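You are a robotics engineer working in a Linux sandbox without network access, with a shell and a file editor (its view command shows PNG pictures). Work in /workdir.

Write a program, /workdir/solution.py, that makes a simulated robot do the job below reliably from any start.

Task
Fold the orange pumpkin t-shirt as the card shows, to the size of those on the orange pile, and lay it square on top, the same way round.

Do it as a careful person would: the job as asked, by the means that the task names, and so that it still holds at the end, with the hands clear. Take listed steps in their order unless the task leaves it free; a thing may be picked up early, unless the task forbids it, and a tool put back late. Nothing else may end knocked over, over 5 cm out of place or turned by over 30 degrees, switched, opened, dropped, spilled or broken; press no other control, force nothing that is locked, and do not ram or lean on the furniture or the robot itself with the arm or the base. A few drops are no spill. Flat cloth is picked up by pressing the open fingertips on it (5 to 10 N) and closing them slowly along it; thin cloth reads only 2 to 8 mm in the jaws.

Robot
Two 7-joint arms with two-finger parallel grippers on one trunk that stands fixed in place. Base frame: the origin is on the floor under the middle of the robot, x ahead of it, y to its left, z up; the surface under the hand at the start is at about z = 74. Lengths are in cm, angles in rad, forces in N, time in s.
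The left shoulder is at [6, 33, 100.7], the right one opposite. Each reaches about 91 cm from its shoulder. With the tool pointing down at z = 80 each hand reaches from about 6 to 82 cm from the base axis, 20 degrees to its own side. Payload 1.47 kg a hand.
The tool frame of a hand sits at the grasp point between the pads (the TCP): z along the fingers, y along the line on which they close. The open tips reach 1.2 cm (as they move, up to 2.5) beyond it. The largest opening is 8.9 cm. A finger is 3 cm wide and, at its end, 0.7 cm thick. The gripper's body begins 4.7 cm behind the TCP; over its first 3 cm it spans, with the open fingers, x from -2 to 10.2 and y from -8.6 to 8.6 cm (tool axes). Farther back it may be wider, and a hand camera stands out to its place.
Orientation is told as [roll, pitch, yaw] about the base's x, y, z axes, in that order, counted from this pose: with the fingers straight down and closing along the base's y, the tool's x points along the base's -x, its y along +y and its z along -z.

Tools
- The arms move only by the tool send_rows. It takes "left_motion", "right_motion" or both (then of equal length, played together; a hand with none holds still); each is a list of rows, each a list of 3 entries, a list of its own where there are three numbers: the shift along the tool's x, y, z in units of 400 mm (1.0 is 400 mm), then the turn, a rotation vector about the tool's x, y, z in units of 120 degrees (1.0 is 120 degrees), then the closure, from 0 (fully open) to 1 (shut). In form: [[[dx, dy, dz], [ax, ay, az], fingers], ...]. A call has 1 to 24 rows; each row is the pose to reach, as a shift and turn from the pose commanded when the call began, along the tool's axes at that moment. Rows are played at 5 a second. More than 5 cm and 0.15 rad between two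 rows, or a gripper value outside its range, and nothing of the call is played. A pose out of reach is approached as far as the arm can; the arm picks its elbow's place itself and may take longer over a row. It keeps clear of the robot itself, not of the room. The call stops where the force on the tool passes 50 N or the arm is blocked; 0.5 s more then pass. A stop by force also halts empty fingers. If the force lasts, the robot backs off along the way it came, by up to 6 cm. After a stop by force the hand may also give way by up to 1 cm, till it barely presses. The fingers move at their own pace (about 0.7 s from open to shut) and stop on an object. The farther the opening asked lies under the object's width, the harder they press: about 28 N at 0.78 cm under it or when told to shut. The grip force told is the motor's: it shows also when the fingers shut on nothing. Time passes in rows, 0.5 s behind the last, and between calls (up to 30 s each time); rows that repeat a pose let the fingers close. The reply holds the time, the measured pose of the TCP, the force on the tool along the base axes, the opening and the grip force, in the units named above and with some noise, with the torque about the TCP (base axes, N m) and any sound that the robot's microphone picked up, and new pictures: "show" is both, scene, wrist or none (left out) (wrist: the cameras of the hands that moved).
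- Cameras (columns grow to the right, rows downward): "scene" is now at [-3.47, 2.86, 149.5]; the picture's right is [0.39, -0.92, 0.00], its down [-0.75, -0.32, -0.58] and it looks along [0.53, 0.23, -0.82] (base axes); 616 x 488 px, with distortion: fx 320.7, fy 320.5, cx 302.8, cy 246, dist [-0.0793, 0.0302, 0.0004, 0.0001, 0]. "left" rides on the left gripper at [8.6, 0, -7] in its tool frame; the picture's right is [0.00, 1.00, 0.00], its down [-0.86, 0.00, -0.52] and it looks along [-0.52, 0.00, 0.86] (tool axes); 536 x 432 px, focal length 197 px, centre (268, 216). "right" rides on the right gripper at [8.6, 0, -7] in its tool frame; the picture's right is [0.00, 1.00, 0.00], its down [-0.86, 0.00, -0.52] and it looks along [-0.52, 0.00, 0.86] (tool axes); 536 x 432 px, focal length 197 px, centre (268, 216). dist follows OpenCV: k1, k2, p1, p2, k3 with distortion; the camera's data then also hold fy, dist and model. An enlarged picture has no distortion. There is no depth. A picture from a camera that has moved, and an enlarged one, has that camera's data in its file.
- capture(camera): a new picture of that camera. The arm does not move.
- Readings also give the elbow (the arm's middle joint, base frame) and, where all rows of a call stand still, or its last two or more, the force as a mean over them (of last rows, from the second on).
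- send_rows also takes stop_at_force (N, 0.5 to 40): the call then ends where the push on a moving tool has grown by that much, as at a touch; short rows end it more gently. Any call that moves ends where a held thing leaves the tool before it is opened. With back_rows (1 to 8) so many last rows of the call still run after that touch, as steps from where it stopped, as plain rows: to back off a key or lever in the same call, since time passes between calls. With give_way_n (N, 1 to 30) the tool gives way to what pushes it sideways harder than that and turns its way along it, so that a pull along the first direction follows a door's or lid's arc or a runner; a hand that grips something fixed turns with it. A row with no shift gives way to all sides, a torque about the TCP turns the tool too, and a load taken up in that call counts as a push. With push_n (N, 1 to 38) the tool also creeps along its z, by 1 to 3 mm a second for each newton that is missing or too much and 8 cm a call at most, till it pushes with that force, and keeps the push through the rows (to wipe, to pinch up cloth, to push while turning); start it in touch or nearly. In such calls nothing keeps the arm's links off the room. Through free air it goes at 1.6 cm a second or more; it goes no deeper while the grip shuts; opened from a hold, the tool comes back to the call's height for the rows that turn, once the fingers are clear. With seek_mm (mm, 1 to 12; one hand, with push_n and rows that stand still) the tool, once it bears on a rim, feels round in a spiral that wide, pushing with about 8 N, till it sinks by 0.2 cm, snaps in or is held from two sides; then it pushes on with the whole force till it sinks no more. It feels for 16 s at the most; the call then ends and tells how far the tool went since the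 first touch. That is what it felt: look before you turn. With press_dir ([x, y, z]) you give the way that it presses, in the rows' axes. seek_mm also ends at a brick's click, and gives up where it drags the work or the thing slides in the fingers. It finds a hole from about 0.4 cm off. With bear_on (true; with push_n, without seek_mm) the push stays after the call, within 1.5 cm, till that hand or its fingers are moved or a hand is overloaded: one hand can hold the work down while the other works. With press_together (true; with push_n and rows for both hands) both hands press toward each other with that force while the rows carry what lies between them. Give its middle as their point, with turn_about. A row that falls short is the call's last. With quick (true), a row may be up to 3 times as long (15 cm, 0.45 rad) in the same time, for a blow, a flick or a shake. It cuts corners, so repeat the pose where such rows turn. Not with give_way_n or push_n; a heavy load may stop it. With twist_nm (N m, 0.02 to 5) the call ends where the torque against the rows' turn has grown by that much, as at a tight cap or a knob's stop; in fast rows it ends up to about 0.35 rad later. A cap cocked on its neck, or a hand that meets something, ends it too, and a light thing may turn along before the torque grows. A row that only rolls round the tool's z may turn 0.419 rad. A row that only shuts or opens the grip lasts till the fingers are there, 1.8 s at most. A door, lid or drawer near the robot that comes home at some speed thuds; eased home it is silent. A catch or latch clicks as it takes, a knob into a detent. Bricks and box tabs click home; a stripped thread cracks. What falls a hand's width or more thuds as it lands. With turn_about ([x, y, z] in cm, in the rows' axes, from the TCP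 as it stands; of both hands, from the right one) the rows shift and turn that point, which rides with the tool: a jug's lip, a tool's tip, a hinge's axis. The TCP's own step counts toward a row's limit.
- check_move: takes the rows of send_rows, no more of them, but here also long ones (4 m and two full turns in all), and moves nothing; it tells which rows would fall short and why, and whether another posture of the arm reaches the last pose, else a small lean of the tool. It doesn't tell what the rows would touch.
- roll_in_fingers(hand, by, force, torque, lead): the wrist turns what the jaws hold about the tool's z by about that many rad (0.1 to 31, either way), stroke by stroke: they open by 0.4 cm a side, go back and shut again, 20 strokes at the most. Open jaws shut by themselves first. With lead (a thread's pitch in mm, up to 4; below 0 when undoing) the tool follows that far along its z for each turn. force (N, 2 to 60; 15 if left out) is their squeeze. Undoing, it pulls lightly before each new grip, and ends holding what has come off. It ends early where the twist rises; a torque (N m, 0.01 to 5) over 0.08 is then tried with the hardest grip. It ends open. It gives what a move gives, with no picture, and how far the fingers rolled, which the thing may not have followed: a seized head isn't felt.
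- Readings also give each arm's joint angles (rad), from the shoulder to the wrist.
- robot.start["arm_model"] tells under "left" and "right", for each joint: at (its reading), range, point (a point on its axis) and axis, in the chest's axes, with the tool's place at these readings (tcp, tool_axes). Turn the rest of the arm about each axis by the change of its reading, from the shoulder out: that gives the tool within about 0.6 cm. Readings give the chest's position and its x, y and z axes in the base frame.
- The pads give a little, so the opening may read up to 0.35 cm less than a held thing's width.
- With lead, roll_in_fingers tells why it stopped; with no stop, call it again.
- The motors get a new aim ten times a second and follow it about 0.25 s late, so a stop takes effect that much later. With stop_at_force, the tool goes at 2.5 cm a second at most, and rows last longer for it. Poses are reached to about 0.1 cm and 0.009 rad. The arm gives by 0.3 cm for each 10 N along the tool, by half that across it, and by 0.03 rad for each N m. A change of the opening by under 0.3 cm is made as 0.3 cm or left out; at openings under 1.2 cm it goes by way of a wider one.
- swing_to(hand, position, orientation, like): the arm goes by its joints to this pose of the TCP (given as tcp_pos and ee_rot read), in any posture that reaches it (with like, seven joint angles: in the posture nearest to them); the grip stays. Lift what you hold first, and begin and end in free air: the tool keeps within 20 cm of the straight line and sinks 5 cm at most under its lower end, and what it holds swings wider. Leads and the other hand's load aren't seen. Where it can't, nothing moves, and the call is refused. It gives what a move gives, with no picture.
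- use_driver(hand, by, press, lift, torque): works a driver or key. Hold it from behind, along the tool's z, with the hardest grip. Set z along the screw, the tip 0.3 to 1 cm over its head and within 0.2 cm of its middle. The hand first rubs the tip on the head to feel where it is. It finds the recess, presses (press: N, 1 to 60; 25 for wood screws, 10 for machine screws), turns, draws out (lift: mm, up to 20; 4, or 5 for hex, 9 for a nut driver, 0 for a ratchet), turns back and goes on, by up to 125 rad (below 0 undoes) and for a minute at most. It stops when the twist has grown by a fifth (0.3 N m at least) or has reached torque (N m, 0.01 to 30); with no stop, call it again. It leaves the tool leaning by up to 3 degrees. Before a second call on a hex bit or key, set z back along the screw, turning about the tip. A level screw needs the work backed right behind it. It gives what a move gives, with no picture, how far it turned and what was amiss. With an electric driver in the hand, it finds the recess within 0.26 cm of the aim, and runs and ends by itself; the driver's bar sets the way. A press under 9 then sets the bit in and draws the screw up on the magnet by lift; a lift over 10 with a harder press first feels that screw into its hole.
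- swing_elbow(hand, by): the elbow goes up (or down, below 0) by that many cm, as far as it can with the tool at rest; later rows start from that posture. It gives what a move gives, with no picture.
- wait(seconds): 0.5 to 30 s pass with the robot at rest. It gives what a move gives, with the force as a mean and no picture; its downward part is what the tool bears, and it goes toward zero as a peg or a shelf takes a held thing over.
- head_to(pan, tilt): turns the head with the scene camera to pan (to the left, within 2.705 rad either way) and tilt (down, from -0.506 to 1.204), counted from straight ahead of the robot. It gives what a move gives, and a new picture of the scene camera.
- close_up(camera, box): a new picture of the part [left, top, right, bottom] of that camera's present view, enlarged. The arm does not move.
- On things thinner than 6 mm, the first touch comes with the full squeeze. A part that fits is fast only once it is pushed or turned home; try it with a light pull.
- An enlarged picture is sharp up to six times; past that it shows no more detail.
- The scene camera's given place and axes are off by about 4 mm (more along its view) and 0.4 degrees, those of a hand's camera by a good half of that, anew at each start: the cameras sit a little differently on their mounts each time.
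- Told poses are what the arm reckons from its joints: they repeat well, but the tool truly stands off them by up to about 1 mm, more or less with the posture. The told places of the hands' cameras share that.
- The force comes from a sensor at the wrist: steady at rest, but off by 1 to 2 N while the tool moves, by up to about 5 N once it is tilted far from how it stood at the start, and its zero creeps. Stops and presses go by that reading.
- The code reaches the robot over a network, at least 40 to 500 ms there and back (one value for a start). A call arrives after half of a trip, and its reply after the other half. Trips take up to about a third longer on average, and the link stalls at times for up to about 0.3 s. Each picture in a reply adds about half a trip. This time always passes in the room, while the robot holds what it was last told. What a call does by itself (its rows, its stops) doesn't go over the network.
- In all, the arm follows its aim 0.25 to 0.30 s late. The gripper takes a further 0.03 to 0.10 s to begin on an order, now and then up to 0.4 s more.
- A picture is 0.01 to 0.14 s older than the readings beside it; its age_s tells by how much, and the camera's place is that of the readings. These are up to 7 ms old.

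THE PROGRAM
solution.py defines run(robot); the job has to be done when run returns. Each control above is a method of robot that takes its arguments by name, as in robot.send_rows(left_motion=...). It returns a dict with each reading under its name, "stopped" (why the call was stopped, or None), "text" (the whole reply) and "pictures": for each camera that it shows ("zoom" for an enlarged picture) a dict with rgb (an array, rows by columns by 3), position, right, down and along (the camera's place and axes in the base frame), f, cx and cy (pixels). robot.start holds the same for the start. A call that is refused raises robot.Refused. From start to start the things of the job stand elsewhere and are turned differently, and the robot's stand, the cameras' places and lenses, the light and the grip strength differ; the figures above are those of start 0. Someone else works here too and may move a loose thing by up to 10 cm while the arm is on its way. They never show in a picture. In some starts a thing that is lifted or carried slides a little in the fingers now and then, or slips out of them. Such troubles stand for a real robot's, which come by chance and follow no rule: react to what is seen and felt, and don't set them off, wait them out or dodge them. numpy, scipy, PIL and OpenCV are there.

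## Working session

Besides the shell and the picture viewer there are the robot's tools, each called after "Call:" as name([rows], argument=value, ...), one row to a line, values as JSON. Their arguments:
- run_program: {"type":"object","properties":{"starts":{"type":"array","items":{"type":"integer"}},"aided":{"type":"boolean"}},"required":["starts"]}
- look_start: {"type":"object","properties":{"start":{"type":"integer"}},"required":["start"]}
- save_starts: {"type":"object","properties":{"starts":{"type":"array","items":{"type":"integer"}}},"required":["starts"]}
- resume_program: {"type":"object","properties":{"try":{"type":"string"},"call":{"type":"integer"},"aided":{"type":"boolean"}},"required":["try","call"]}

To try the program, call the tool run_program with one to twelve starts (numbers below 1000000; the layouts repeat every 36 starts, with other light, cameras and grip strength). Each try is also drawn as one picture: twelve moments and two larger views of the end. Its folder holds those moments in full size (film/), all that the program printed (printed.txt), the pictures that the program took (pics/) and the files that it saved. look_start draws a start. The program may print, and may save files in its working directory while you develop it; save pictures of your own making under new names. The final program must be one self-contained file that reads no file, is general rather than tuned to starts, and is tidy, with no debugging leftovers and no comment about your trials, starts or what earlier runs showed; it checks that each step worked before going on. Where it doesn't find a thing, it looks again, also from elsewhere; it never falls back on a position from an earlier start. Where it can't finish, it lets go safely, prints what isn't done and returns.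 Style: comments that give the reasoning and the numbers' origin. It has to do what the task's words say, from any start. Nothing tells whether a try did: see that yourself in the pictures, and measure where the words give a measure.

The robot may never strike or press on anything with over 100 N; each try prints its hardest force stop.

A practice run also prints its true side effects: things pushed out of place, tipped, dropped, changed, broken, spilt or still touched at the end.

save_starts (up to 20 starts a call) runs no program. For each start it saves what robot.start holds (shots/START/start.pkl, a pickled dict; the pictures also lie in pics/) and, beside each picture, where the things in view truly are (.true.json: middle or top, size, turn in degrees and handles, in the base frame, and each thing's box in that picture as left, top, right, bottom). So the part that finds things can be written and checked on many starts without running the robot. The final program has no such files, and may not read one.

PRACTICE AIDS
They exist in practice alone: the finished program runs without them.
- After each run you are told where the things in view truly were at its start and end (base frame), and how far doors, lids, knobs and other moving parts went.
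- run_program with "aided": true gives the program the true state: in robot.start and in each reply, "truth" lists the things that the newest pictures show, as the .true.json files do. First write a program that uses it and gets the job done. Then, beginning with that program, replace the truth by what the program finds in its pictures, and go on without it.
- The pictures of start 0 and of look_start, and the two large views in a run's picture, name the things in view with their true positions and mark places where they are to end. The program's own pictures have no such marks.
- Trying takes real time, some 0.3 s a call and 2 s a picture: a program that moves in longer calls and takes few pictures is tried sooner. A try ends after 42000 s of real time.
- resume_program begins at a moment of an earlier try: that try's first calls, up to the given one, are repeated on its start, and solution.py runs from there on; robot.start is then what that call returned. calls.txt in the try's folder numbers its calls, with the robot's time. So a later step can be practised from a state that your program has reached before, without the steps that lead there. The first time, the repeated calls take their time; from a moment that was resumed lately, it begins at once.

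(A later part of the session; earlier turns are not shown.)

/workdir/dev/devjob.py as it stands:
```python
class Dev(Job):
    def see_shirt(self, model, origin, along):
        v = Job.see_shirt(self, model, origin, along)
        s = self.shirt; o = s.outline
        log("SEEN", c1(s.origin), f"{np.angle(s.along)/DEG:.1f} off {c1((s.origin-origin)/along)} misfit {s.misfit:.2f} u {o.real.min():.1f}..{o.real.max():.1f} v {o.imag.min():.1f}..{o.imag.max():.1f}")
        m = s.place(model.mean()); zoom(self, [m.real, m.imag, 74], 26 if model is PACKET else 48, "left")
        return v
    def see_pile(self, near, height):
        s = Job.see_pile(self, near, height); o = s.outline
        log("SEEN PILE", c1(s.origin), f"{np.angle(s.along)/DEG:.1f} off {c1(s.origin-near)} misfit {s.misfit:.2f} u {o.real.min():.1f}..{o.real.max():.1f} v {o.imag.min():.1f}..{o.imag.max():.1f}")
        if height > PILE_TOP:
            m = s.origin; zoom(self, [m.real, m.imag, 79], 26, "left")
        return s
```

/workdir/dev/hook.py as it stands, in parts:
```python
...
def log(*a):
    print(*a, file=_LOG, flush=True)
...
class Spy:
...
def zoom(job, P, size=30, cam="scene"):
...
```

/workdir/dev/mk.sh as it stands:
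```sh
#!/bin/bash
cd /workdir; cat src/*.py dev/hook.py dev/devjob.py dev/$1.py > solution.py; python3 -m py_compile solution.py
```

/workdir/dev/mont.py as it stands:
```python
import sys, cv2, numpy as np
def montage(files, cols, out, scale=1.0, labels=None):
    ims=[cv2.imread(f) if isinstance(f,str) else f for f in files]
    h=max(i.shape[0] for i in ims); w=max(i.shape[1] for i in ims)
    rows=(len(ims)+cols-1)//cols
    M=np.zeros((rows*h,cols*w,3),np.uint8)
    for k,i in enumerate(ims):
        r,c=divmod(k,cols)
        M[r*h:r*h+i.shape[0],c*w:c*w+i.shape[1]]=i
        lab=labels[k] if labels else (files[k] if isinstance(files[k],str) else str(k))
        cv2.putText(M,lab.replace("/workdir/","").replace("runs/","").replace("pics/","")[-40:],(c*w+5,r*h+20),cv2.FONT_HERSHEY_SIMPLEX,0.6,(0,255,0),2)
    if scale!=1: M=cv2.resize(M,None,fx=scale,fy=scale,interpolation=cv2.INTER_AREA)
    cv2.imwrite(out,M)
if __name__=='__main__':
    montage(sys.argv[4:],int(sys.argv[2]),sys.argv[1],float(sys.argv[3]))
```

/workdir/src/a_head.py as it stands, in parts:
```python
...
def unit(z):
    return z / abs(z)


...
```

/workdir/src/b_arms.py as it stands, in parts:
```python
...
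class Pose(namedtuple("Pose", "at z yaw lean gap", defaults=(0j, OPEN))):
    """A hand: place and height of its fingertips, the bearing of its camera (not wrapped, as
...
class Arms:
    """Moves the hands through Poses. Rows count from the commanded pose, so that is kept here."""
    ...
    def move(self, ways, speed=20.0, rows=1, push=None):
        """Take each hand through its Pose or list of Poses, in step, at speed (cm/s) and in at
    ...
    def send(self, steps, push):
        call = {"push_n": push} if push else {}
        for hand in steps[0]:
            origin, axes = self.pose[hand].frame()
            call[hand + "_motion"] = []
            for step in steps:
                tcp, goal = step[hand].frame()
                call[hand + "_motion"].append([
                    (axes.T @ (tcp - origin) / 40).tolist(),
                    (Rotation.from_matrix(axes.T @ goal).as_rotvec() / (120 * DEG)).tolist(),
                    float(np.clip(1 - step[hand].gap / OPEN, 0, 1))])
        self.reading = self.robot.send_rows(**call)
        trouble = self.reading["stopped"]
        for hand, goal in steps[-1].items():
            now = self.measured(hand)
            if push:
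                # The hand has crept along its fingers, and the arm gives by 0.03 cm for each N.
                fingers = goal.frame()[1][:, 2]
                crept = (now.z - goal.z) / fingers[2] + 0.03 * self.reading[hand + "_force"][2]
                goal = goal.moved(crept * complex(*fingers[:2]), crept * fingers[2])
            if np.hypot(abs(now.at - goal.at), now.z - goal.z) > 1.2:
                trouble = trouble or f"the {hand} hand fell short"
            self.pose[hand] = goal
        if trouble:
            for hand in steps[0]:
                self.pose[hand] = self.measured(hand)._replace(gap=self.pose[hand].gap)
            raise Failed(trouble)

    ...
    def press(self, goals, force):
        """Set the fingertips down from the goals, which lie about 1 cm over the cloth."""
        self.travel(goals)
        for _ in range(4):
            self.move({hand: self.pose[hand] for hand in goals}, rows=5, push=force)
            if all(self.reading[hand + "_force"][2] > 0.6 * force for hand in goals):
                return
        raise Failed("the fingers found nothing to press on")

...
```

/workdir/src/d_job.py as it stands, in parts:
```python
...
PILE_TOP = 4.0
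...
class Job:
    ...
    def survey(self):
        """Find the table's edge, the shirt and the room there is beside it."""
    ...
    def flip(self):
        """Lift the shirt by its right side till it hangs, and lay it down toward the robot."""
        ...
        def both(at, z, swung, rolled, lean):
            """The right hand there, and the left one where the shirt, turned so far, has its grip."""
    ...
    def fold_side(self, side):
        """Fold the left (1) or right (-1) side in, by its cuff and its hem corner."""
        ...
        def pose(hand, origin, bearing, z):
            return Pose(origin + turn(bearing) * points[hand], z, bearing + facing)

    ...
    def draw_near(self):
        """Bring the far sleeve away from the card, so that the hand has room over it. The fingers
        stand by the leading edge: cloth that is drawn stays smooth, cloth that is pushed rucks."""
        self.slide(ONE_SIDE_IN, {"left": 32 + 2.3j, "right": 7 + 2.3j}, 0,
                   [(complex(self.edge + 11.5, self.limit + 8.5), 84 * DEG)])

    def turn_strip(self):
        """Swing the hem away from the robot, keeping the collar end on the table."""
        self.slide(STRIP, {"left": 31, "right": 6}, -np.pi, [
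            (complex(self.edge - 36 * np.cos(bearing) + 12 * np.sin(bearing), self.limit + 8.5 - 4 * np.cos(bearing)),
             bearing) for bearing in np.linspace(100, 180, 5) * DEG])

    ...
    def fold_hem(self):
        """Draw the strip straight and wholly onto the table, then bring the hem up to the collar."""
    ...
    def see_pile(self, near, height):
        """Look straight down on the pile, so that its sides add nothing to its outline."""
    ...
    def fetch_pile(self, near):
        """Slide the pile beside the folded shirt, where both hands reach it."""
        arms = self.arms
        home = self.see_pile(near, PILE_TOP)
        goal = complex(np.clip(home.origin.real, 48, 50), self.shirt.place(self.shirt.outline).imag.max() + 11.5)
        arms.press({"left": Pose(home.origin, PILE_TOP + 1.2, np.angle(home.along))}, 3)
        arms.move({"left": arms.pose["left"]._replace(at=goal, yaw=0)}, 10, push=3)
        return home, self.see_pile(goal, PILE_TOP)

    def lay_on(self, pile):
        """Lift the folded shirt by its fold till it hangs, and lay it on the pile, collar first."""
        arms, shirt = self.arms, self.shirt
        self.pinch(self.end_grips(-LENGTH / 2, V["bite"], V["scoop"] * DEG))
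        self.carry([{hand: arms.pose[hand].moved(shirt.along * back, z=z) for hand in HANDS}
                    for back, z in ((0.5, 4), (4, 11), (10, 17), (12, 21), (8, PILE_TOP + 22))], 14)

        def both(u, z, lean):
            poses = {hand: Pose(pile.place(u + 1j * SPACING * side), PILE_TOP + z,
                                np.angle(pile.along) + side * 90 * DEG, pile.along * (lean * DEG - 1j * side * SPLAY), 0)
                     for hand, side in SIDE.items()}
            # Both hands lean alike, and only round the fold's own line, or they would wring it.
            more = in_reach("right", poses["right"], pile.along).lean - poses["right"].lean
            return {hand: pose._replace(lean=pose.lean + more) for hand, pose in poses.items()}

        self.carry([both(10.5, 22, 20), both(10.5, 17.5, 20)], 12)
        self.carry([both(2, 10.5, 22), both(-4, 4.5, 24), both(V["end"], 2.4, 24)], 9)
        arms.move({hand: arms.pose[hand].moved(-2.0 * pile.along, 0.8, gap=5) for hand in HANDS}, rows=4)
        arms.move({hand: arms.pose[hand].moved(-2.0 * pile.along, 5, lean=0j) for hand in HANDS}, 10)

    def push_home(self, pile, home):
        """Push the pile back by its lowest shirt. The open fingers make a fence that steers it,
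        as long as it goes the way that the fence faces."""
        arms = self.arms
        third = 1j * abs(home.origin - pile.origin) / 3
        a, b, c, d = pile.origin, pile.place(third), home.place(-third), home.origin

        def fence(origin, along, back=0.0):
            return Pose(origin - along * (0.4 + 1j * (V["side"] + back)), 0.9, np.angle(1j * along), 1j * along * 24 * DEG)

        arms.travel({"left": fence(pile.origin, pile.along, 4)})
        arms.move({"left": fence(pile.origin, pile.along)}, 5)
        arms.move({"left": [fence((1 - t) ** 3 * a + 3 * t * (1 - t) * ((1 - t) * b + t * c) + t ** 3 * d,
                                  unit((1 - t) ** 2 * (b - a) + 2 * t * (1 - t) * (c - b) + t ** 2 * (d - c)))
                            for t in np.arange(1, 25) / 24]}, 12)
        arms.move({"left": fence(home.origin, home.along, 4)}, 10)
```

```bash
cd /workdir; cat runs/030_start17/log.txt | cut -c1-230 | sed 's/send_rows //' | awk 'NR<3 || NR>12' | head -170; ls runs/030_start17/pics | grep png | tr '\n' ' '
```

```text
/workdir/runs/030_start17 2
1 wait __init__/__init__ t=147.5 w=732
SEEN (34.9,1.2) 169.3 off (-0.2,0.3) misfit 0.48 u -10.6..10.4 v -8.9..8.4
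5 close_up see_shirt/zoom t=None w=735
6 fetch_pile/see_pile/see_pile/look/travel t=155.2 w=738
     l [34.9, 64.0, 105.3] F[0.1, 0.2, -0.5] g8.89 q[0.7, -1.0, -1.0, 2.1, -0.8, 1.5, -0.2]
     r [35.0, -24.0, 95.2] F[-0.4, 0.2, -0.1] g8.89 q[0.5, -0.6, -0.2, 2.6, -0.1, 1.1, -0.7]
7 swing_to fetch_pile/see_pile/see_pile/look/raise_elbow t=156.8 w=739
     l [35.1, 64.0, 105.4] F[-0.1, 0.2, 0.1] g8.89 q[0.1, -0.5, -0.8, 2.1, -0.2, 1.2, -0.6]
     r [35.0, -24.0, 95.2] F[-0.3, 0.4, -0.2] g8.89 q[0.5, -0.6, -0.2, 2.6, -0.1, 1.1, -0.7]
8 wait fetch_pile/see_pile/see_pile/look/settle t=157.9 w=740
     l [35.1, 64.0, 105.4] F[-0.1, -0.1, 0.1] g8.89 q[0.1, -0.5, -0.8, 2.1, -0.2, 1.2, -0.6]
     r [35.0, -24.0, 95.2] F[-0.2, 0.2, -0.3] g8.89 q[0.5, -0.6, -0.2, 2.6, -0.1, 1.1, -0.7]
9 capture fetch_pile/see_pile/see_pile/look/picture t=None w=740
     TRUTH [[[37.0, 0.8, 75.3], 78.6, [[31.0, 7.3, 76.8], [29.5, -0.8, 76.3], [35.1, 6.1, 74.5], [34.0, -3.9, 75.1]], [25.6, 2.7, 74.2]], [[40.9, 64.5, 77.0], -85.0], [[40.4, 63.9, 75.0], -88.0]]
SEEN PILE (41.1,64.6) 3.9 off (-0.9,0.6) misfit 0.70 u -9.5..8.7 v -8.3..8.4
10 fetch_pile/press/travel t=160.5 w=742
     l [41.0, 64.6, 80.4] F[0.0, 0.0, -0.2] g8.89 q[0.1, 0.4, -0.8, 2.2, 0.4, 0.7, -1.0]
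11 fetch_pile/press t=162.2 w=743
     l [41.0, 64.6, 79.8] F[-0.2, -0.2, -0.2] g8.89 q[0.1, 0.4, -0.8, 2.2, 0.5, 0.7, -1.0]
12 fetch_pile/press t=163.9 w=744
     l [41.0, 64.6, 79.2] F[-0.2, -0.1, 0.0] g8.89 q[0.1, 0.4, -0.8, 2.2, 0.5, 0.7, -1.0]
13 fetch_pile/press t=165.6 w=747
     l [41.0, 64.6, 79.0] F[-0.2, 0.0, 1.7] g8.89 q[0.1, 0.4, -0.8, 2.2, 0.5, 0.7, -1.0]
14 fetch_pile/press t=167.3 w=750
     l [41.0, 64.6, 78.9] F[-0.2, -0.2, 2.2] g8.89 q[0.0, 0.4, -0.8, 2.2, 0.5, 0.7, -1.0]
15 fetch_pile t=172.3 w=759
     l [48.0, 22.1, 78.8] F[-0.4, 1.5, 2.7] g8.93 q[0.8, 0.2, -0.5, 2.4, 0.2, 0.6, 0.1]
16 fetch_pile/see_pile/see_pile/look/travel t=174.8 w=761
     l [40.9, 22.1, 105.4] F[-0.2, 0.0, -0.1] g8.89 q[0.8, -0.6, -0.3, 2.3, -0.3, 1.2, 0.6]
     r [35.0, -24.0, 95.2] F[0.1, 0.2, 0.2] g8.89 q[0.5, -0.6, -0.2, 2.6, -0.1, 1.1, -0.7]
17 wait fetch_pile/see_pile/see_pile/look/settle t=176.0 w=762
     l [41.0, 22.1, 105.4] F[0.1, 0.1, -0.1] g8.89 q[0.8, -0.6, -0.4, 2.3, -0.3, 1.2, 0.6]
     r [35.0, -24.0, 95.2] F[0.1, 0.2, 0.1] g8.89 q[0.5, -0.6, -0.2, 2.6, -0.1, 1.1, -0.7]
18 capture fetch_pile/see_pile/see_pile/look/picture t=None w=762
     TRUTH [[[37.0, 0.8, 75.3], 78.6, [[31.0, 7.3, 76.8], [29.5, -0.8, 76.3], [35.1, 6.1, 74.5], [34.0, -3.9, 75.1]], [25.6, 2.7, 74.2]], [[47.8, 22.7, 77.0], -89.0], [[47.3, 22.0, 75.0], -92.0]]
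SEEN PILE (47.9,22.8) -0.6 off (-0.1,0.7) misfit 0.72 u -9.4..8.7 v -8.1..8.5
19 lay_on/pinch/pinch/press/travel t=181.9 w=766
     l [45.5, 5.4, 88.4] F[0.1, -0.2, 0.0] g3.96 q[0.8, 0.3, -0.2, 1.9, 0.2, 1.1, 1.8]
     r [43.2, -6.6, 88.4] F[-0.3, 0.5, -0.1] g3.96 q[0.3, 0.1, 0.2, 2.1, 0.2, 1.0, 2.2]
20 lay_on/pinch/pinch/press/travel t=183.2 w=770
     l [45.5, 5.4, 77.7] F[0.3, -0.4, 0.4] g3.96 q[0.8, 0.5, -0.2, 2.0, 0.3, 0.9, 1.7]
     r [43.2, -6.7, 77.7] F[-0.2, 0.7, 0.5] g3.96 q[0.4, 0.3, 0.2, 2.2, 0.2, 0.7, 2.1]
21 lay_on/pinch/pinch/press t=184.9 w=787
     l [45.4, 5.4, 76.9] F[0.0, 0.4, 6.7] g4.0 q[0.8, 0.5, -0.2, 2.0, 0.3, 0.9, 1.7]
     r [43.2, -6.6, 76.9] F[0.1, -1.4, 6.9] g4.03 q[0.4, 0.4, 0.2, 2.2, 0.2, 0.7, 2.2]
22 lay_on/pinch/pinch t=187.2 w=825
     l [43.8, 5.6, 77.2] F[2.1, -0.7, 7.2] g0.83 q[0.8, 0.4, -0.2, 2.1, 0.3, 0.8, 1.7]
     r [41.6, -6.1, 77.1] F[1.5, 0.3, 7.2] g0.76 q[0.4, 0.3, 0.2, 2.2, 0.2, 0.7, 2.2]
23 capture lay_on/pinch/picture t=None w=828
     TRUTH [[[36.7, 0.8, 75.1], 77.9, [[31.0, 7.3, 76.5], [29.6, -1.0, 76.2], [35.1, 6.1, 74.5], [34.1, -4.0, 75.1]], [25.7, 2.6, 74.2]], [[47.3, 22.0, 75.0], -92.0], [[47.8, 22.7, 77.0], -89.0]]
24 lay_on/carry/carry t=190.9 w=874
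     l [35.6, 7.3, 102.3] F[0.1, -0.2, -0.4] g0.76 q[0.9, -0.2, -0.2, 2.0, 0.1, 1.4, 2.0]
     r [33.4, -4.8, 102.3] F[-0.2, 1.0, 0.2] g0.72 q[0.4, -0.2, 0.2, 2.1, 0.3, 1.4, 2.3]
25 capture lay_on/carry/picture t=None w=876
     TRUTH [[[33.2, 1.6, 93.3], 102.6, [[30.8, 7.2, 87.2], [30.8, -1.7, 86.6], [35.4, 5.8, 89.2], [32.2, -3.6, 90.7]], [33.7, 1.7, 80.9]], [[47.8, 22.7, 77.0], -89.0], [[47.3, 22.0, 75.0], -92.0]]
26 lay_on/carry/carry t=195.1 w=924
     l [57.7, 28.8, 97.6] F[0.0, -0.3, 0.0] g0.76 q[0.6, -0.1, -0.5, 2.2, 0.0, 0.6, 1.6]
     r [57.4, 16.5, 97.7] F[-0.1, 0.5, -0.2] g0.72 q[0.7, 0.7, 0.2, 1.2, -0.4, 1.0, 2.6]
27 capture lay_on/carry/picture t=None w=927
     TRUTH [[[58.9, 22.7, 88.6], 97.9, [[57.0, 27.5, 81.7], [57.5, 19.1, 81.7], [61.1, 26.7, 84.1], [59.0, 17.8, 85.4]], [61.3, 22.9, 76.7]], [[47.8, 22.7, 77.0], -89.0], [[47.3, 22.0, 75.0], -92.0]]
28 lay_on/carry/carry t=199.2 w=986
     l [38.7, 29.0, 82.5] F[0.3, -0.1, 0.9] g0.76 q[0.3, -0.3, -0.3, 3.0, -0.5, 0.0, 2.0]
     r [38.4, 16.7, 82.5] F[-0.1, 0.2, -0.3] g0.72 q[1.3, 0.5, -0.2, 2.0, -0.5, 0.5, 3.1]
29 capture lay_on/carry/picture t=None w=990
     TRUTH [[[45.8, 22.9, 79.6], 82.7, [[50.8, 27.6, 80.0], [50.8, 19.1, 79.8], [50.9, 26.8, 80.7], [48.6, 18.4, 79.2]], [57.6, 22.9, 78.2]], [[47.8, 22.7, 77.0], -89.0], [[47.3, 22.0, 75.0], -92.0]]
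30 lay_on t=200.9 w=1009
     l [36.9, 29.0, 83.2] F[-0.3, 0.4, 0.4] g5.0 q[0.3, -0.5, -0.3, 3.1, -0.4, 0.2, 1.9]
     r [36.6, 16.7, 83.2] F[0.3, -0.3, -0.4] g5.0 q[1.4, 0.4, -0.3, 2.0, -0.4, 0.5, 3.1]
31 lay_on t=202.5 w=1013
     l [35.7, 28.8, 88.3] F[0.1, -0.1, 0.0] g5.0 q[0.5, -0.5, -0.4, 2.7, -0.2, 0.9, 1.9]
     r [35.5, 16.9, 88.3] F[0.1, 0.4, 0.1] g5.0 q[1.1, 0.4, -0.1, 1.7, 0.0, 1.0, 2.6]
32 see_pile/see_pile/look/travel t=208.0 w=1016
     l [40.9, 22.7, 105.2] F[0.0, -0.1, 0.1] g8.71 q[0.9, -0.6, -0.4, 2.4, -0.4, 1.2, 0.6]
     r [34.9, -24.1, 95.0] F[0.0, 0.2, -0.1] g8.75 q[0.9, -0.7, -0.5, 2.6, -0.3, 1.2, -0.5]
33 wait see_pile/see_pile/look/settle t=209.2 w=1017
     l [41.0, 22.7, 105.2] F[0.1, 0.2, 0.2] g8.71 q[0.9, -0.6, -0.4, 2.3, -0.4, 1.2, 0.6]
     r [34.9, -24.0, 95.0] F[-0.1, 0.3, -0.2] g8.75 q[0.9, -0.7, -0.5, 2.6, -0.3, 1.2, -0.5]
34 capture see_pile/see_pile/look/picture t=None w=1017
     TRUTH [[[45.7, 22.9, 79.4], 81.7, [[50.9, 27.6, 79.9], [51.0, 19.1, 79.8], [51.0, 26.8, 80.6], [48.6, 18.4, 79.2]], [57.6, 22.9, 78.2]], [[47.8, 22.7, 77.0], -89.0], [[47.3, 22.0, 75.0], -92.0]]
SEEN PILE (47.3,23.1) -2.4 off (-0.6,0.4) misfit 0.66 u -10.9..10.5 v -8.5..8.4
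35 close_up see_pile/zoom t=None w=1018
36 capture zoom t=None w=1019
37 close_up zoom t=None w=1019
38 push_home/travel t=214.6 w=1022
     l [47.4, 8.9, 76.0] F[0.8, -0.3, 0.3] g8.71 q[0.9, 0.5, -0.3, 2.0, -0.2, 0.9, 2.4]
39 push_home t=216.3 w=1028
     l [47.4, 12.9, 76.1] F[-0.2, -0.5, 1.4] g8.75 q[0.9, 0.5, -0.3, 2.1, -0.3, 0.9, 2.4]
40 push_home t=222.3 w=1079
     l [54.2, 20.2, 76.7] F[-1.3, 0.6, 10.9] g8.6 q[0.0, 0.6, 0.3, 1.8, -0.3, 1.1, -0.9]
41 push_home t=227.8 w=1144
     l [55.4, 43.4, 76.8] F[0.7, -4.7, 13.2] g9.14 q[-0.6, 0.8, 0.5, 1.6, -0.4, 1.3, -2.9]
42 push_home t=231.3 w=1212
     l [51.2, 64.6, 76.8] F[-0.2, -4.4, 11.5] g9.14 q[-1.3, 1.3, 1.3, 1.3, -1.2, 1.8, -3.1]
43 push_home t=236.8 w=1287
     l [45.1, 55.9, 76.4] F[0.4, -0.7, 4.0] g9.0 q[-1.5, 0.9, 1.2, 2.2, -1.3, 1.2, 0.3]
     TEXT heard: thud
44 push_home t=240.3 w=1298
     l [41.5, 50.8, 76.1] F[0.3, 0.4, 0.6] g8.89 q[-1.6, 0.6, 1.3, 2.5, -1.4, 1.0, 2.4]
45 see_pile/see_pile/look/travel t=244.6 w=1301
     l [34.1, 64.5, 105.4] F[0.0, 0.1, 0.3] g8.89 q[-2.3, 1.2, 2.2, 2.0, -1.0, 1.7, -0.1]
     r [35.0, -24.0, 95.3] F[-0.4, 0.4, 0.0] g8.75 q[0.9, -0.7, -0.5, 2.6, -0.3, 1.2, -0.5]
46 swing_to see_pile/see_pile/look/raise_elbow t=249.0 w=1304
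     l [34.1, 64.5, 105.3] F[-0.1, -0.3, 0.2] g8.89 q[0.1, -0.5, -0.8, 2.1, -0.2, 1.2, -0.7]
     r [35.0, -24.0, 95.3] F[-0.2, 0.7, 0.0] g8.75 q[0.9, -0.7, -0.5, 2.6, -0.3, 1.2, -0.5]
47 wait see_pile/see_pile/look/settle t=250.1 w=1305
     l [34.1, 64.5, 105.4] F[0.0, 0.0, 0.3] g8.89 q[0.1, -0.5, -0.8, 2.1, -0.2, 1.2, -0.7]
     r [35.0, -24.0, 95.3] F[-0.1, 0.7, 0.0] g8.75 q[0.9, -0.7, -0.5, 2.6, -0.3, 1.2, -0.5]
48 capture see_pile/see_pile/look/picture t=None w=1306
     TRUTH [[[59.6, 111.7, 1.4], 4.6, [[63.4, 101.1, 0.4], [59.1, 116.0, 3.2], [66.0, 112.4, 1.1], [58.8, 116.8, 2.7]], [69.4, 119.1, 0.2]], [[49.5, 64.1, 75.0], -148.0]]
49 see_pile/see_pile/look/travel t=252.0 w=1307
     l [41.8, 63.8, 105.4] F[0.1, 0.1, 0.1] g8.89 q[0.2, -0.2, -0.9, 2.0, -0.1, 1.1, -0.7]
     r [35.0, -24.0, 95.3] F[0.1, 0.4, 0.2] g8.75 q[0.9, -0.7, -0.5, 2.6, -0.3, 1.2, -0.5]
50 wait see_pile/see_pile/look/settle t=253.2 w=1308
     l [41.8, 63.8, 105.4] F[0.1, 0.2, 0.2] g8.89 q[0.2, -0.2, -0.9, 2.0, -0.1, 1.1, -0.7]
     r [35.0, -24.0, 95.3] F[0.1, 0.4, 0.2] g8.75 q[0.9, -0.7, -0.5, 2.6, -0.3, 1.2, -0.5]
51 capture see_pile/see_pile/look/picture t=None w=1309
52 see_pile/see_pile/look/travel t=255.6 w=1311
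     l [42.8, 63.8, 123.4] F[0.0, -0.1, 0.2] g8.89 q[0.2, 0.0, -1.0, 1.3, 0.2, 1.7, -0.8]
     r [35.1, -24.1, 95.2] F[0.0, 0.4, 0.0] g8.75 q[0.9, -0.6, -0.5, 2.6, -0.3, 1.2, -0.5]
53 swing_to see_pile/see_pile/look/raise_elbow t=256.8 w=1311
     l [42.8, 63.7, 123.4] F[-0.1, -0.1, 0.1] g8.89 q[0.2, 0.0, -0.9, 1.3, 0.2, 1.7, -0.8]
     r [35.1, -24.1, 95.2] F[-0.2, 0.3, 0.2] g8.75 q[0.9, -0.6, -0.5, 2.6, -0.3, 1.2, -0.5]
54 wait see_pile/see_pile/look/settle t=258.0 w=1312
     l [42.8, 63.7, 123.4] F[0.2, 0.0, 0.3] g8.89 q[0.2, 0.0, -0.9, 1.3, 0.2, 1.7, -0.8]
     r [35.1, -24.1, 95.2] F[0.0, 0.3, 0.0] g8.75 q[0.9, -0.6, -0.5, 2.6, -0.3, 1.2, -0.5]
55 capture see_pile/see_pile/look/picture t=None w=1313
     TRUTH [[[59.6, 111.7, 1.4], 4.6, [[63.4, 101.1, 0.4], [59.1, 116.0, 3.2], [66.0, 112.4, 1.1], [58.8, 116.8, 2.7]], [69.4, 119.1, 0.2]]]
SEEN PILE (49.9,63.9) -58.2 off (8.8,-0.6) misfit 1.23 u -9.0..8.1 v -7.6..7.8
56 close_up see_pile/zoom t=None w=1313
098_left.png 099_zoom.png 104_left.png 115_left.png 121_right.png 123_right.png 126_right.png 128_right.png 134_left.png 135_zoom.png 136_scene.png 137_zoom.png 151_left.png 154_left.png 158_left.png 159_zoom.png 
```

```bash
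cd /workdir; P=runs/030_start17/pics; python3 dev/mont.py /tmp/a.png 3 0.8 $P/115_left.png $P/121_right.png $P/123_right.png $P/126_right.png $P/128_right.png $P/134_left.png $P/135_zoom.png $P/137_zoom.png $P/159_zoom.png
```

```text
(no output)
```

View /tmp/a.png

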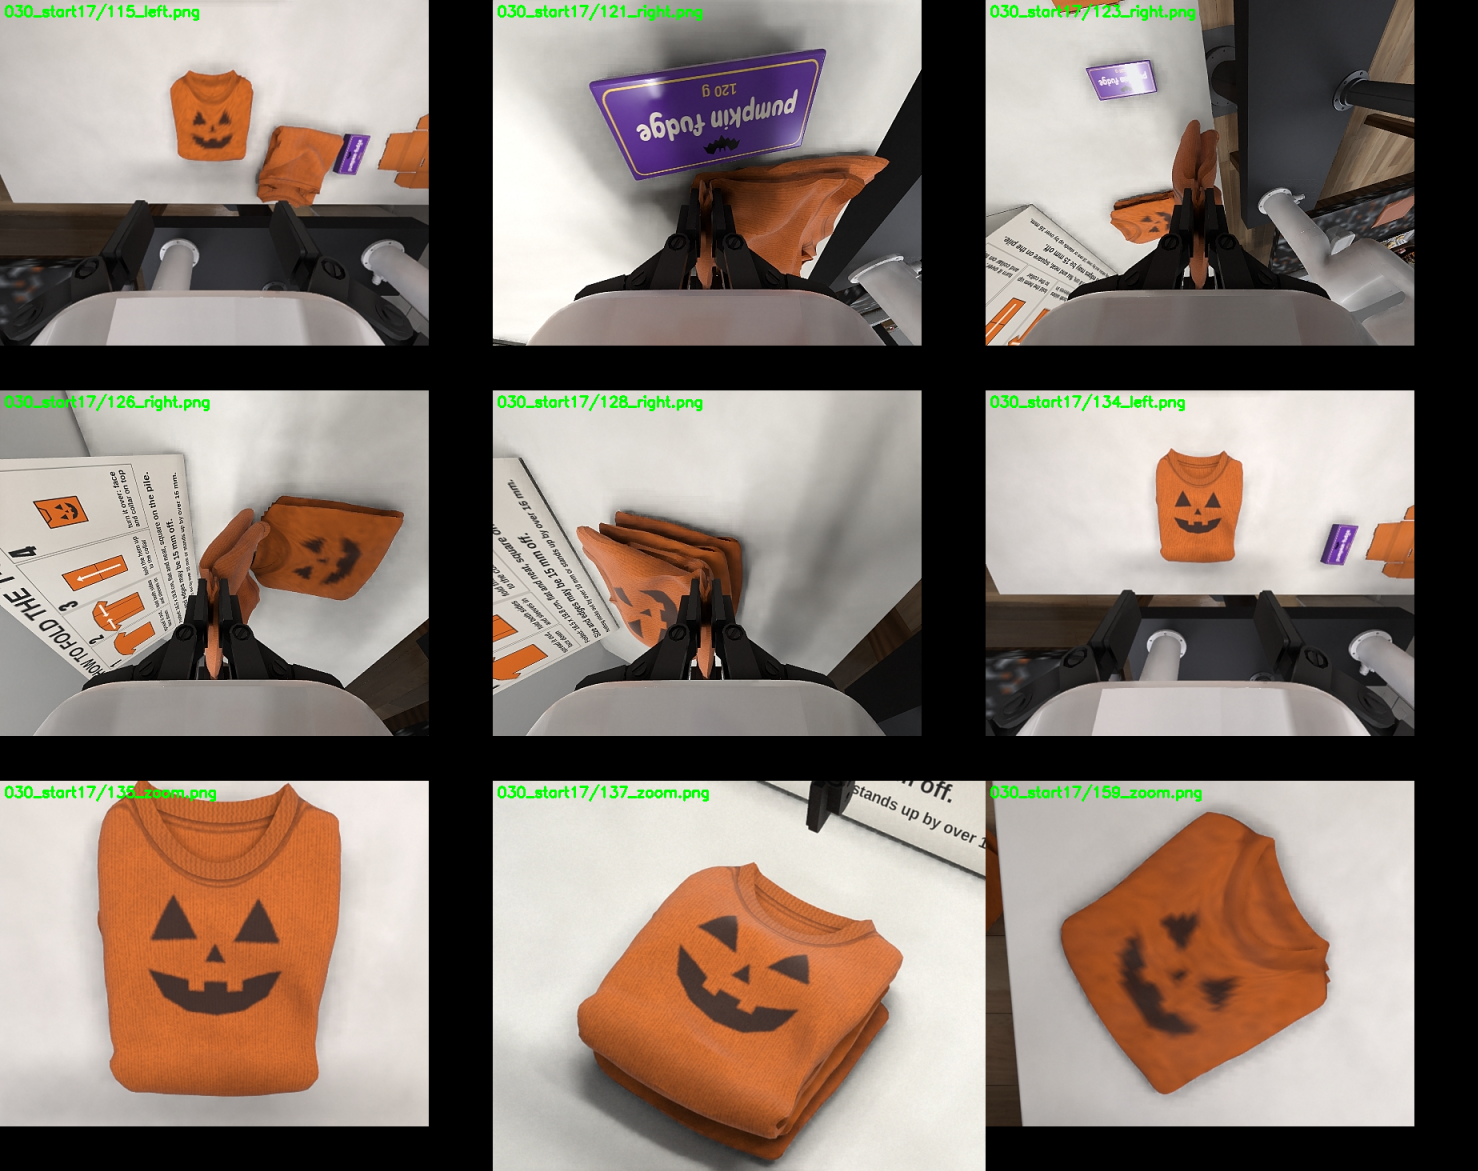

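```bash
cd /workdir; python3 - <<'E'
s=open('src/d_job.py').read()
s=s.replace("unit((1 - t) ** 2 * (b - a) + 2 * t * (1 - t) * (c - b) + t ** 2 * (d - c)))","unit((1 - t) ** 2 * (b - a) + 2 * t * (1 - t) * (c - b) + t ** 2 * (d - c)) / 1j)")
s=s.replace("Pose(home.origin, PILE_TOP + 1.2, np.angle(home.along))}, 3)","Pose(home.origin, PILE_TOP + 0.5, np.angle(home.along))}, 4)")
s=s.replace("PILE_TOP + 22))], 14)","PILE_TOP + 21))], 14)").replace("both(10.5, 22, 20), both(10.5, 17.5, 20)","both(9.5, 21, 20), both(9.5, 17, 20)")
s=s.replace("both(2, 10.5, 22), both(-4, 4.5, 24)","both(2, 10, 22), both(-3, 4.5, 24)")
open('src/d_job.py','w').write(s)
s=open('src/b_arms.py').read()
s=s.replace("for _ in range(4):\n            self.move({hand: self.pose[hand] for hand in goals}, rows=5, push=force)","for _ in range(6):\n            self.move({hand: self.pose[hand] for hand in goals}, rows=5, push=force)")
open('src/b_arms.py','w').write(s)
E
cat > dev/t_all.py <<'E'
V = dict(radius=16.0, bite=3.1, scoop=12, end=-6.9, side=9.3)
_press = Arms.press
def _p(self, goals, force):
    _press(self, goals, force); self.robot.capture(camera="left")
Arms.press = _p
def run(robot):
    robot = Spy(robot)
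    job = Dev(robot)
    log("face up", job.survey(), job.edge, job.limit)
    try:
        job.flip(); job.fold_side(1); job.draw_near(); job.fold_side(-1); job.turn_strip(); job.fold_hem()
        home, pile = job.fetch_pile(50 + 68j)
        job.lay_on(pile)
        job.see_pile(pile.origin, PILE_TOP + 1.5)
        zoom(job, [pile.origin.real, pile.origin.imag, 78], 28)
        job.push_home(pile, home)
        job.see_pile(home.origin, PILE_TOP + 1.5)
    except Failed as e: print(e); log(_tb.format_exc())
E
dev/mk.sh t_all
```

```text
(no output)
```

Call:
run_program(starts=[37,46], aided=true)

```text
start 37: the program ran to its end; ended at 104 s after 46 calls; force stops 0; side effects: none; picture: runs/031_start37/film.png
truly, at the start (base frame, cm): orange pumpkin t-shirt middle [60.7, 35.1, 74.2], its own corners (two of the hem, then the upper outer ends) [[39.4, 49.0, 74.2], [41.1, 18.9, 74.2], [72.0, 12.7, 74.3], [69.5, 58.7, 74.3]], the middle of its top edge [78.7, 36.1, 74.2], 100% lying open; fudge bar middle [49.5, -7.5, 75.1], turned -4.0 degrees; orange treat box left inner wall middle [50.0, -19.2, 74.1], turned to 0.0 degrees (shut 90.0, open 0.0); orange treat box left wall top middle [50.0, -21.9, 74.1], turned to 0.0 degrees (shut 90.0, open 0.0); orange treat box left outer wall middle [50.0, -24.7, 74.1], turned to -0.0 degrees (shut 90.0, open 0.0); orange treat box left front ear middle [42.4, -25.3, 74.1], turned to -0.0 degrees (shut 90.0, open 0.0); orange treat box left back ear middle [57.6, -25.3, 74.1], turned to 0.0 degrees (shut 90.0, open 0.0); orange treat box left lid wing middle [65.4, -26.6, 74.1], turned to 0.0 degrees (shut 90.0, open 0.0)
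truly, at the end (base frame, cm): orange pumpkin t-shirt middle [48.9, 22.2, 74.8], its own corners (two of the hem, then the upper outer ends) [[50.8, 1.7, 75.1], [44.2, 3.1, 75.5], [53.4, 31.3, 74.5], [47.5, 26.8, 76.4]], the middle of its top edge [51.1, 39.9, 74.2], 52% lying open; orange treat box left front ear middle [42.4, -25.3, 74.1], turned to -0.0 degrees (shut 90.0, open 0.0); orange treat box front wall middle [42.3, -36.0, 74.1], turned to 0.0 degrees (shut 90.0, open 0.0); orange treat box left outer wall middle [50.0, -24.7, 74.1], turned to -0.0 degrees (shut 90.0, open 0.0); orange treat box left wall top middle [50.0, -21.9, 74.1], turned to 0.0 degrees (shut 90.0, open 0.0); orange treat box left inner wall middle [50.0, -19.2, 74.1], turned to 0.0 degrees (shut 90.0, open 0.0); orange treat box middle [50.0, -36.0, 74.1], turned -90.0 degrees; fudge bar middle [49.5, -7.5, 75.1], turned -4.0 degrees; orange treat box left back ear middle [57.6, -25.3, 74.1], turned to 0.0 degrees (shut 90.0, open 0.0); orange treat box right front ear middle [42.4, -46.8, 74.1], turned to -0.0 degrees (shut 90.0, open 0.0); orange treat box back wall middle [57.7, -36.0, 74.1], turned to -0.0 degrees (shut 90.0, open 0.0); orange treat box right outer wall middle [50.0, -47.3, 74.1], turned to -0.0 degrees (shut 90.0, open 0.0); orange treat box right wall top middle [50.0, -50.1, 74.1], turned to 0.0 degrees (shut 90.0, open 0.0); orange treat box left lid wing middle [65.4, -26.6, 74.1], turned to 0.0 degrees (shut 90.0, open 0.0); orange treat box right back ear middle [57.6, -46.8, 74.1], turned to 0.0 degrees (shut 90.0, open 0.0); orange treat box right inner wall middle [50.0, -52.8, 74.1], turned to 0.0 degrees (shut 90.0, open 0.0)
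truly, parts that move: orange treat box left inner wall turns from 90 (shut) to 0 (open) degrees: 0 at the start, 0 to 0 on the way, 0 at the end; orange treat box left wall top turns from 90 (shut) to 0 (open) degrees: 0 at the start, 0 to 0 on the way, 0 at the end; orange treat box left outer wall turns from 90 (shut) to 0 (open) degrees: -0 at the start, -0 to -0 on the way, -0 at the end; orange treat box left front ear turns from 90 (shut) to 0 (open) degrees: -0 at the start, -0 to -0 on the way, -0 at the end; orange treat box left back ear turns from 90 (shut) to 0 (open) degrees: 0 at the start, 0 to 0 on the way, 0 at the end; orange treat box left lid wing turns from 90 (shut) to 0 (open) degrees: 0 at the start, 0 to 0 on the way, 0 at the end; orange treat box front wall turns from 90 (shut) to 0 (open) degrees: 0 at the start, 0 to 0 on the way, 0 at the end; orange treat box back wall turns from 90 (shut) to 0 (open) degrees: -0 at the start, -0 to -0 on the way, -0 at the end
the left hand fell short

start 46: the program ran to its end; ended at 214 s after 113 calls; force stops 0; side effects: none; picture: runs/031_start46/film.png
truly, at the start (base frame, cm): orange pumpkin t-shirt middle [49.6, 37.9, 74.2], its own corners (two of the hem, then the upper outer ends) [[27.4, 50.3, 74.2], [31.0, 20.5, 74.2], [62.4, 16.2, 74.3], [56.8, 61.9, 74.3]], the middle of its top edge [67.5, 40.0, 74.2], 100% lying open; fudge bar middle [39.5, -2.5, 75.1], turned -4.0 degrees; orange treat box left inner wall middle [40.0, -14.2, 74.1], turned to 0.0 degrees (shut 90.0, open 0.0); orange treat box left wall top middle [40.0, -16.9, 74.1], turned to 0.0 degrees (shut 90.0, open 0.0); orange treat box left outer wall middle [40.0, -19.7, 74.1], turned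 to -0.0 degrees (shut 90.0, open 0.0); orange treat box left back ear middle [47.6, -20.2, 74.1], turned to 0.0 degrees (shut 90.0, open 0.0); orange treat box left front ear middle [32.4, -20.2, 74.1], turned to -0.0 degrees (shut 90.0, open 0.0); orange treat box left lid wing middle [55.4, -21.5, 74.1], turned to 0.0 degrees (shut 90.0, open 0.0); folded pumpkin t-shirt middle [42.5, 75.5, 77.0], turned -100.0 degrees; folded pumpkin t-shirt middle [41.7, 74.9, 75.0], turned -103.0 degrees
truly, at the end (base frame, cm): orange pumpkin t-shirt middle [42.6, 76.8, 79.4], its own corners (two of the hem, then the upper outer ends) [[51.5, 80.4, 78.9], [49.8, 71.9, 78.3], [46.5, 78.9, 81.3], [45.6, 73.2, 79.5]], the middle of its top edge [52.9, 77.1, 78.1], 27% lying open; orange treat box left front ear middle [32.4, -20.2, 74.1], turned to -0.0 degrees (shut 90.0, open 0.0); orange treat box left outer wall middle [40.0, -19.7, 74.1], turned to -0.0 degrees (shut 90.0, open 0.0); orange treat box front wall middle [32.3, -31.0, 74.1], turned to 0.0 degrees (shut 90.0, open 0.0); orange treat box middle [40.0, -31.0, 74.1], turned -90.0 degrees; orange treat box left wall top middle [40.0, -16.9, 74.1], turned to 0.0 degrees (shut 90.0, open 0.0); orange treat box left inner wall middle [40.0, -14.2, 74.1], turned to 0.0 degrees (shut 90.0, open 0.0); orange treat box left back ear middle [47.6, -20.2, 74.1], turned to 0.0 degrees (shut 90.0, open 0.0); orange treat box back wall middle [47.7, -31.0, 74.1], turned to -0.0 degrees (shut 90.0, open 0.0); orange treat box right front ear middle [32.4, -41.8, 74.1], turned to -0.0 degrees (shut 90.0, open 0.0); orange treat box right outer wall middle [40.0, -42.3, 74.1], turned to -0.0 degrees (shut 90.0, open 0.0);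 folded pumpkin t-shirt middle [43.0, 76.5, 77.0], turned -96.0 degrees; orange treat box left lid wing middle [55.4, -21.5, 74.1], turned to 0.0 degrees (shut 90.0, open 0.0); fudge bar middle [39.5, -2.5, 75.1], turned -4.0 degrees; orange treat box lid middle [55.2, -31.0, 74.1], turned to -0.0 degrees (shut 90.0, open 0.0); orange treat box right wall top middle [40.0, -45.1, 74.1], turned to 0.0 degrees (shut 90.0, open 0.0)
truly, parts that move: orange treat box left inner wall turns from 90 (shut) to 0 (open) degrees: 0 at the start, 0 to 0 on the way, 0 at the end; orange treat box left wall top turns from 90 (shut) to 0 (open) degrees: 0 at the start, 0 to 0 on the way, 0 at the end; orange treat box left outer wall turns from 90 (shut) to 0 (open) degrees: -0 at the start, -0 to -0 on the way, -0 at the end; orange treat box left back ear turns from 90 (shut) to 0 (open) degrees: 0 at the start, 0 to 0 on the way, 0 at the end; orange treat box left front ear turns from 90 (shut) to 0 (open) degrees: -0 at the start, -0 to -0 on the way, -0 at the end; orange treat box left lid wing turns from 90 (shut) to 0 (open) degrees: 0 at the start, 0 to 0 on the way, 0 at the end; orange treat box front wall turns from 90 (shut) to 0 (open) degrees: 0 at the start, 0 to 0 on the way, 0 at the end; orange treat box back wall turns from 90 (shut) to 0 (open) degrees: -0 at the start, -0 to -0 on the way, -0 at the end
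```

```bash
cd /workdir; cat > dev/sum.sh <<'E'
#!/bin/bash
# summary of runs
cd /workdir
for d in runs/$1_*; do echo "== $d"; grep -E "SEEN|TEXT|STOP|REFUSED|face up|NOTE|Error" $d/log.txt | cut -c1-250; grep TRUTH $d/log.txt | tail -1 | cut -c1-260; cat $d/printed.txt; done
E
chmod +x dev/sum.sh; dev/sum.sh 031; tail -32 runs/031_start37/log.txt | head -16| cut -c1-200; python3 dev/mont.py /tmp/a.png 4 0.7 runs/031_start37/pics/*zoom.png runs/031_start46/pics/*zoom.png
```

```text
== runs/031_start37
face up True 34.59999999999991 -6.599999999999596
SEEN (49.6,0.7) 69.4 off (-0.3,0.4) misfit 1.12 u 0.8..39.4 v -21.0..21.2
SEEN (49.0,0.5) 70.1 off (-0.4,1.0) misfit 0.92 u 0.5..39.5 v -21.5..7.7
SEEN (46.2,1.9) 83.7 off (0.0,-0.1) misfit 0.89 u 0.5..39.5 v -21.5..7.8
     TEXT left hand out of reach, approached as far as the arm can: row 12 (row 12: joint 1, 6 at its end (1 is at the shoulder); short by 2.9 cm and 0.105 rad)
     TRUTH [[[51.5, 22.2, 74.5], 77.4, [[60.9, 0.9, 74.2], [44.5, 3.2, 75.5], [53.1, 31.4, 74.5], [68.2, 26.7, 74.1]], [50.7, 40.1, 74.2]]]
the left hand fell short
== runs/031_start46
face up True 24.39999999999995 -1.3999999999995225
SEEN (39.4,6.1) 71.7 off (-0.2,0.5) misfit 0.96 u 0.6..39.4 v -21.9..21.0
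SEEN (38.7,6.0) 73.3 off (-0.2,0.7) misfit 0.49 u 0.3..39.5 v -23.2..8.7
SEEN (36.0,7.1) 83.9 off (-0.0,-0.1) misfit 0.50 u 0.4..39.3 v -23.1..8.6
SEEN (36.3,6.9) 84.1 off (-0.1,-0.4) misfit 0.55 u 0.2..39.5 v -8.5..8.5
SEEN (61.4,11.2) 179.5 off (-1.0,-0.1) misfit 1.11 u 1.5..36.9 v -8.4..8.5
SEEN (35.6,11.6) 179.0 off (0.8,-0.2) misfit 0.48 u -9.6..9.5 v -8.1..8.2
SEEN PILE (42.8,75.4) -11.1 off (-7.2,7.4) misfit 0.55 u -9.7..9.0 v -8.5..8.7
SEEN PILE (47.9,31.7) 0.2 off (-0.1,0.4) misfit 0.55 u -9.7..8.9 v -8.4..8.4
SEEN PILE (48.3,32.2) 0.7 off (0.4,0.5) misfit 0.41 u -10.1..9.5 v -8.7..8.7
SEEN PILE (43.7,76.8) -5.2 off (0.9,1.4) misfit 0.40 u -10.2..9.4 v -8.9..8.8
     TRUTH [[[42.6, 76.8, 79.4], 81.8, [[51.5, 80.4, 78.9], [49.8, 71.9, 78.3], [46.5, 78.9, 81.3], [45.6, 73.2, 79.5]], [52.9, 77.1, 78.1]], [[43.0, 76.5, 77.0], -96.0]]
45 send_rows fold_side/let_go t=97.6 w=808
     l [43.1, 28.7, 79.7] F[0.4, 1.4, 1.0] g3.04 q[0.2, 0.1, 0.1, 2.6, 2.1, -0.1, 0.3]
     r [45.9, 4.7, 78.0] F[0.3, 1.3, -0.4] g2.94 q[0.6, 0.5, 0.3, 2.1, -1.0, 0.5, 0.2]
46 send_rows fold_side/see_shirt/see_shirt/look/travel t=103.4 w=835
     l [46.0, 16.0, 108.5] F[0.1, 0.5, 0.4] g8.9 q[3.1, -0.5, -2.1, 1.2, 2.5, -1.7, -1.0]
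     r [34.9, -24.0, 94.8] F[-0.1, -0.2, -0.1] g8.9 q[0.3, -0.6, 0.0, 2.6, 0.0, 1.1, -0.8]
     TEXT left hand out of reach, approached as far as the arm can: row 12 (row 12: joint 1, 6 at its end (1 is at the shoulder); short by 2.9 cm and 0.105 rad)
Traceback (most recent call last):
  File "solution.py", line 692, in run
    job.flip(); job.fold_side(1); job.draw_near(); job.fold_side(-1); job.turn_strip(); job.fold_hem()
                                                   ~~~~~~~~~~~~~^^^^
  File "solution.py", line 502, in fold_side
    self.see_shirt(ONE_SIDE_IN if side > 0 else STRIP, shirt.origin, shirt.along)
    ~~~~~~~~~~~~~~^^^^^^^^^^^^^^^^^^^^^^^^^^^^^^^^^^^^^^^^^^^^^^^^^^^^^^^^^^^^^^^
  File "solution.py", line 671, in see_shirt
    v = Job.see_shirt(self, model, origin, along)
```

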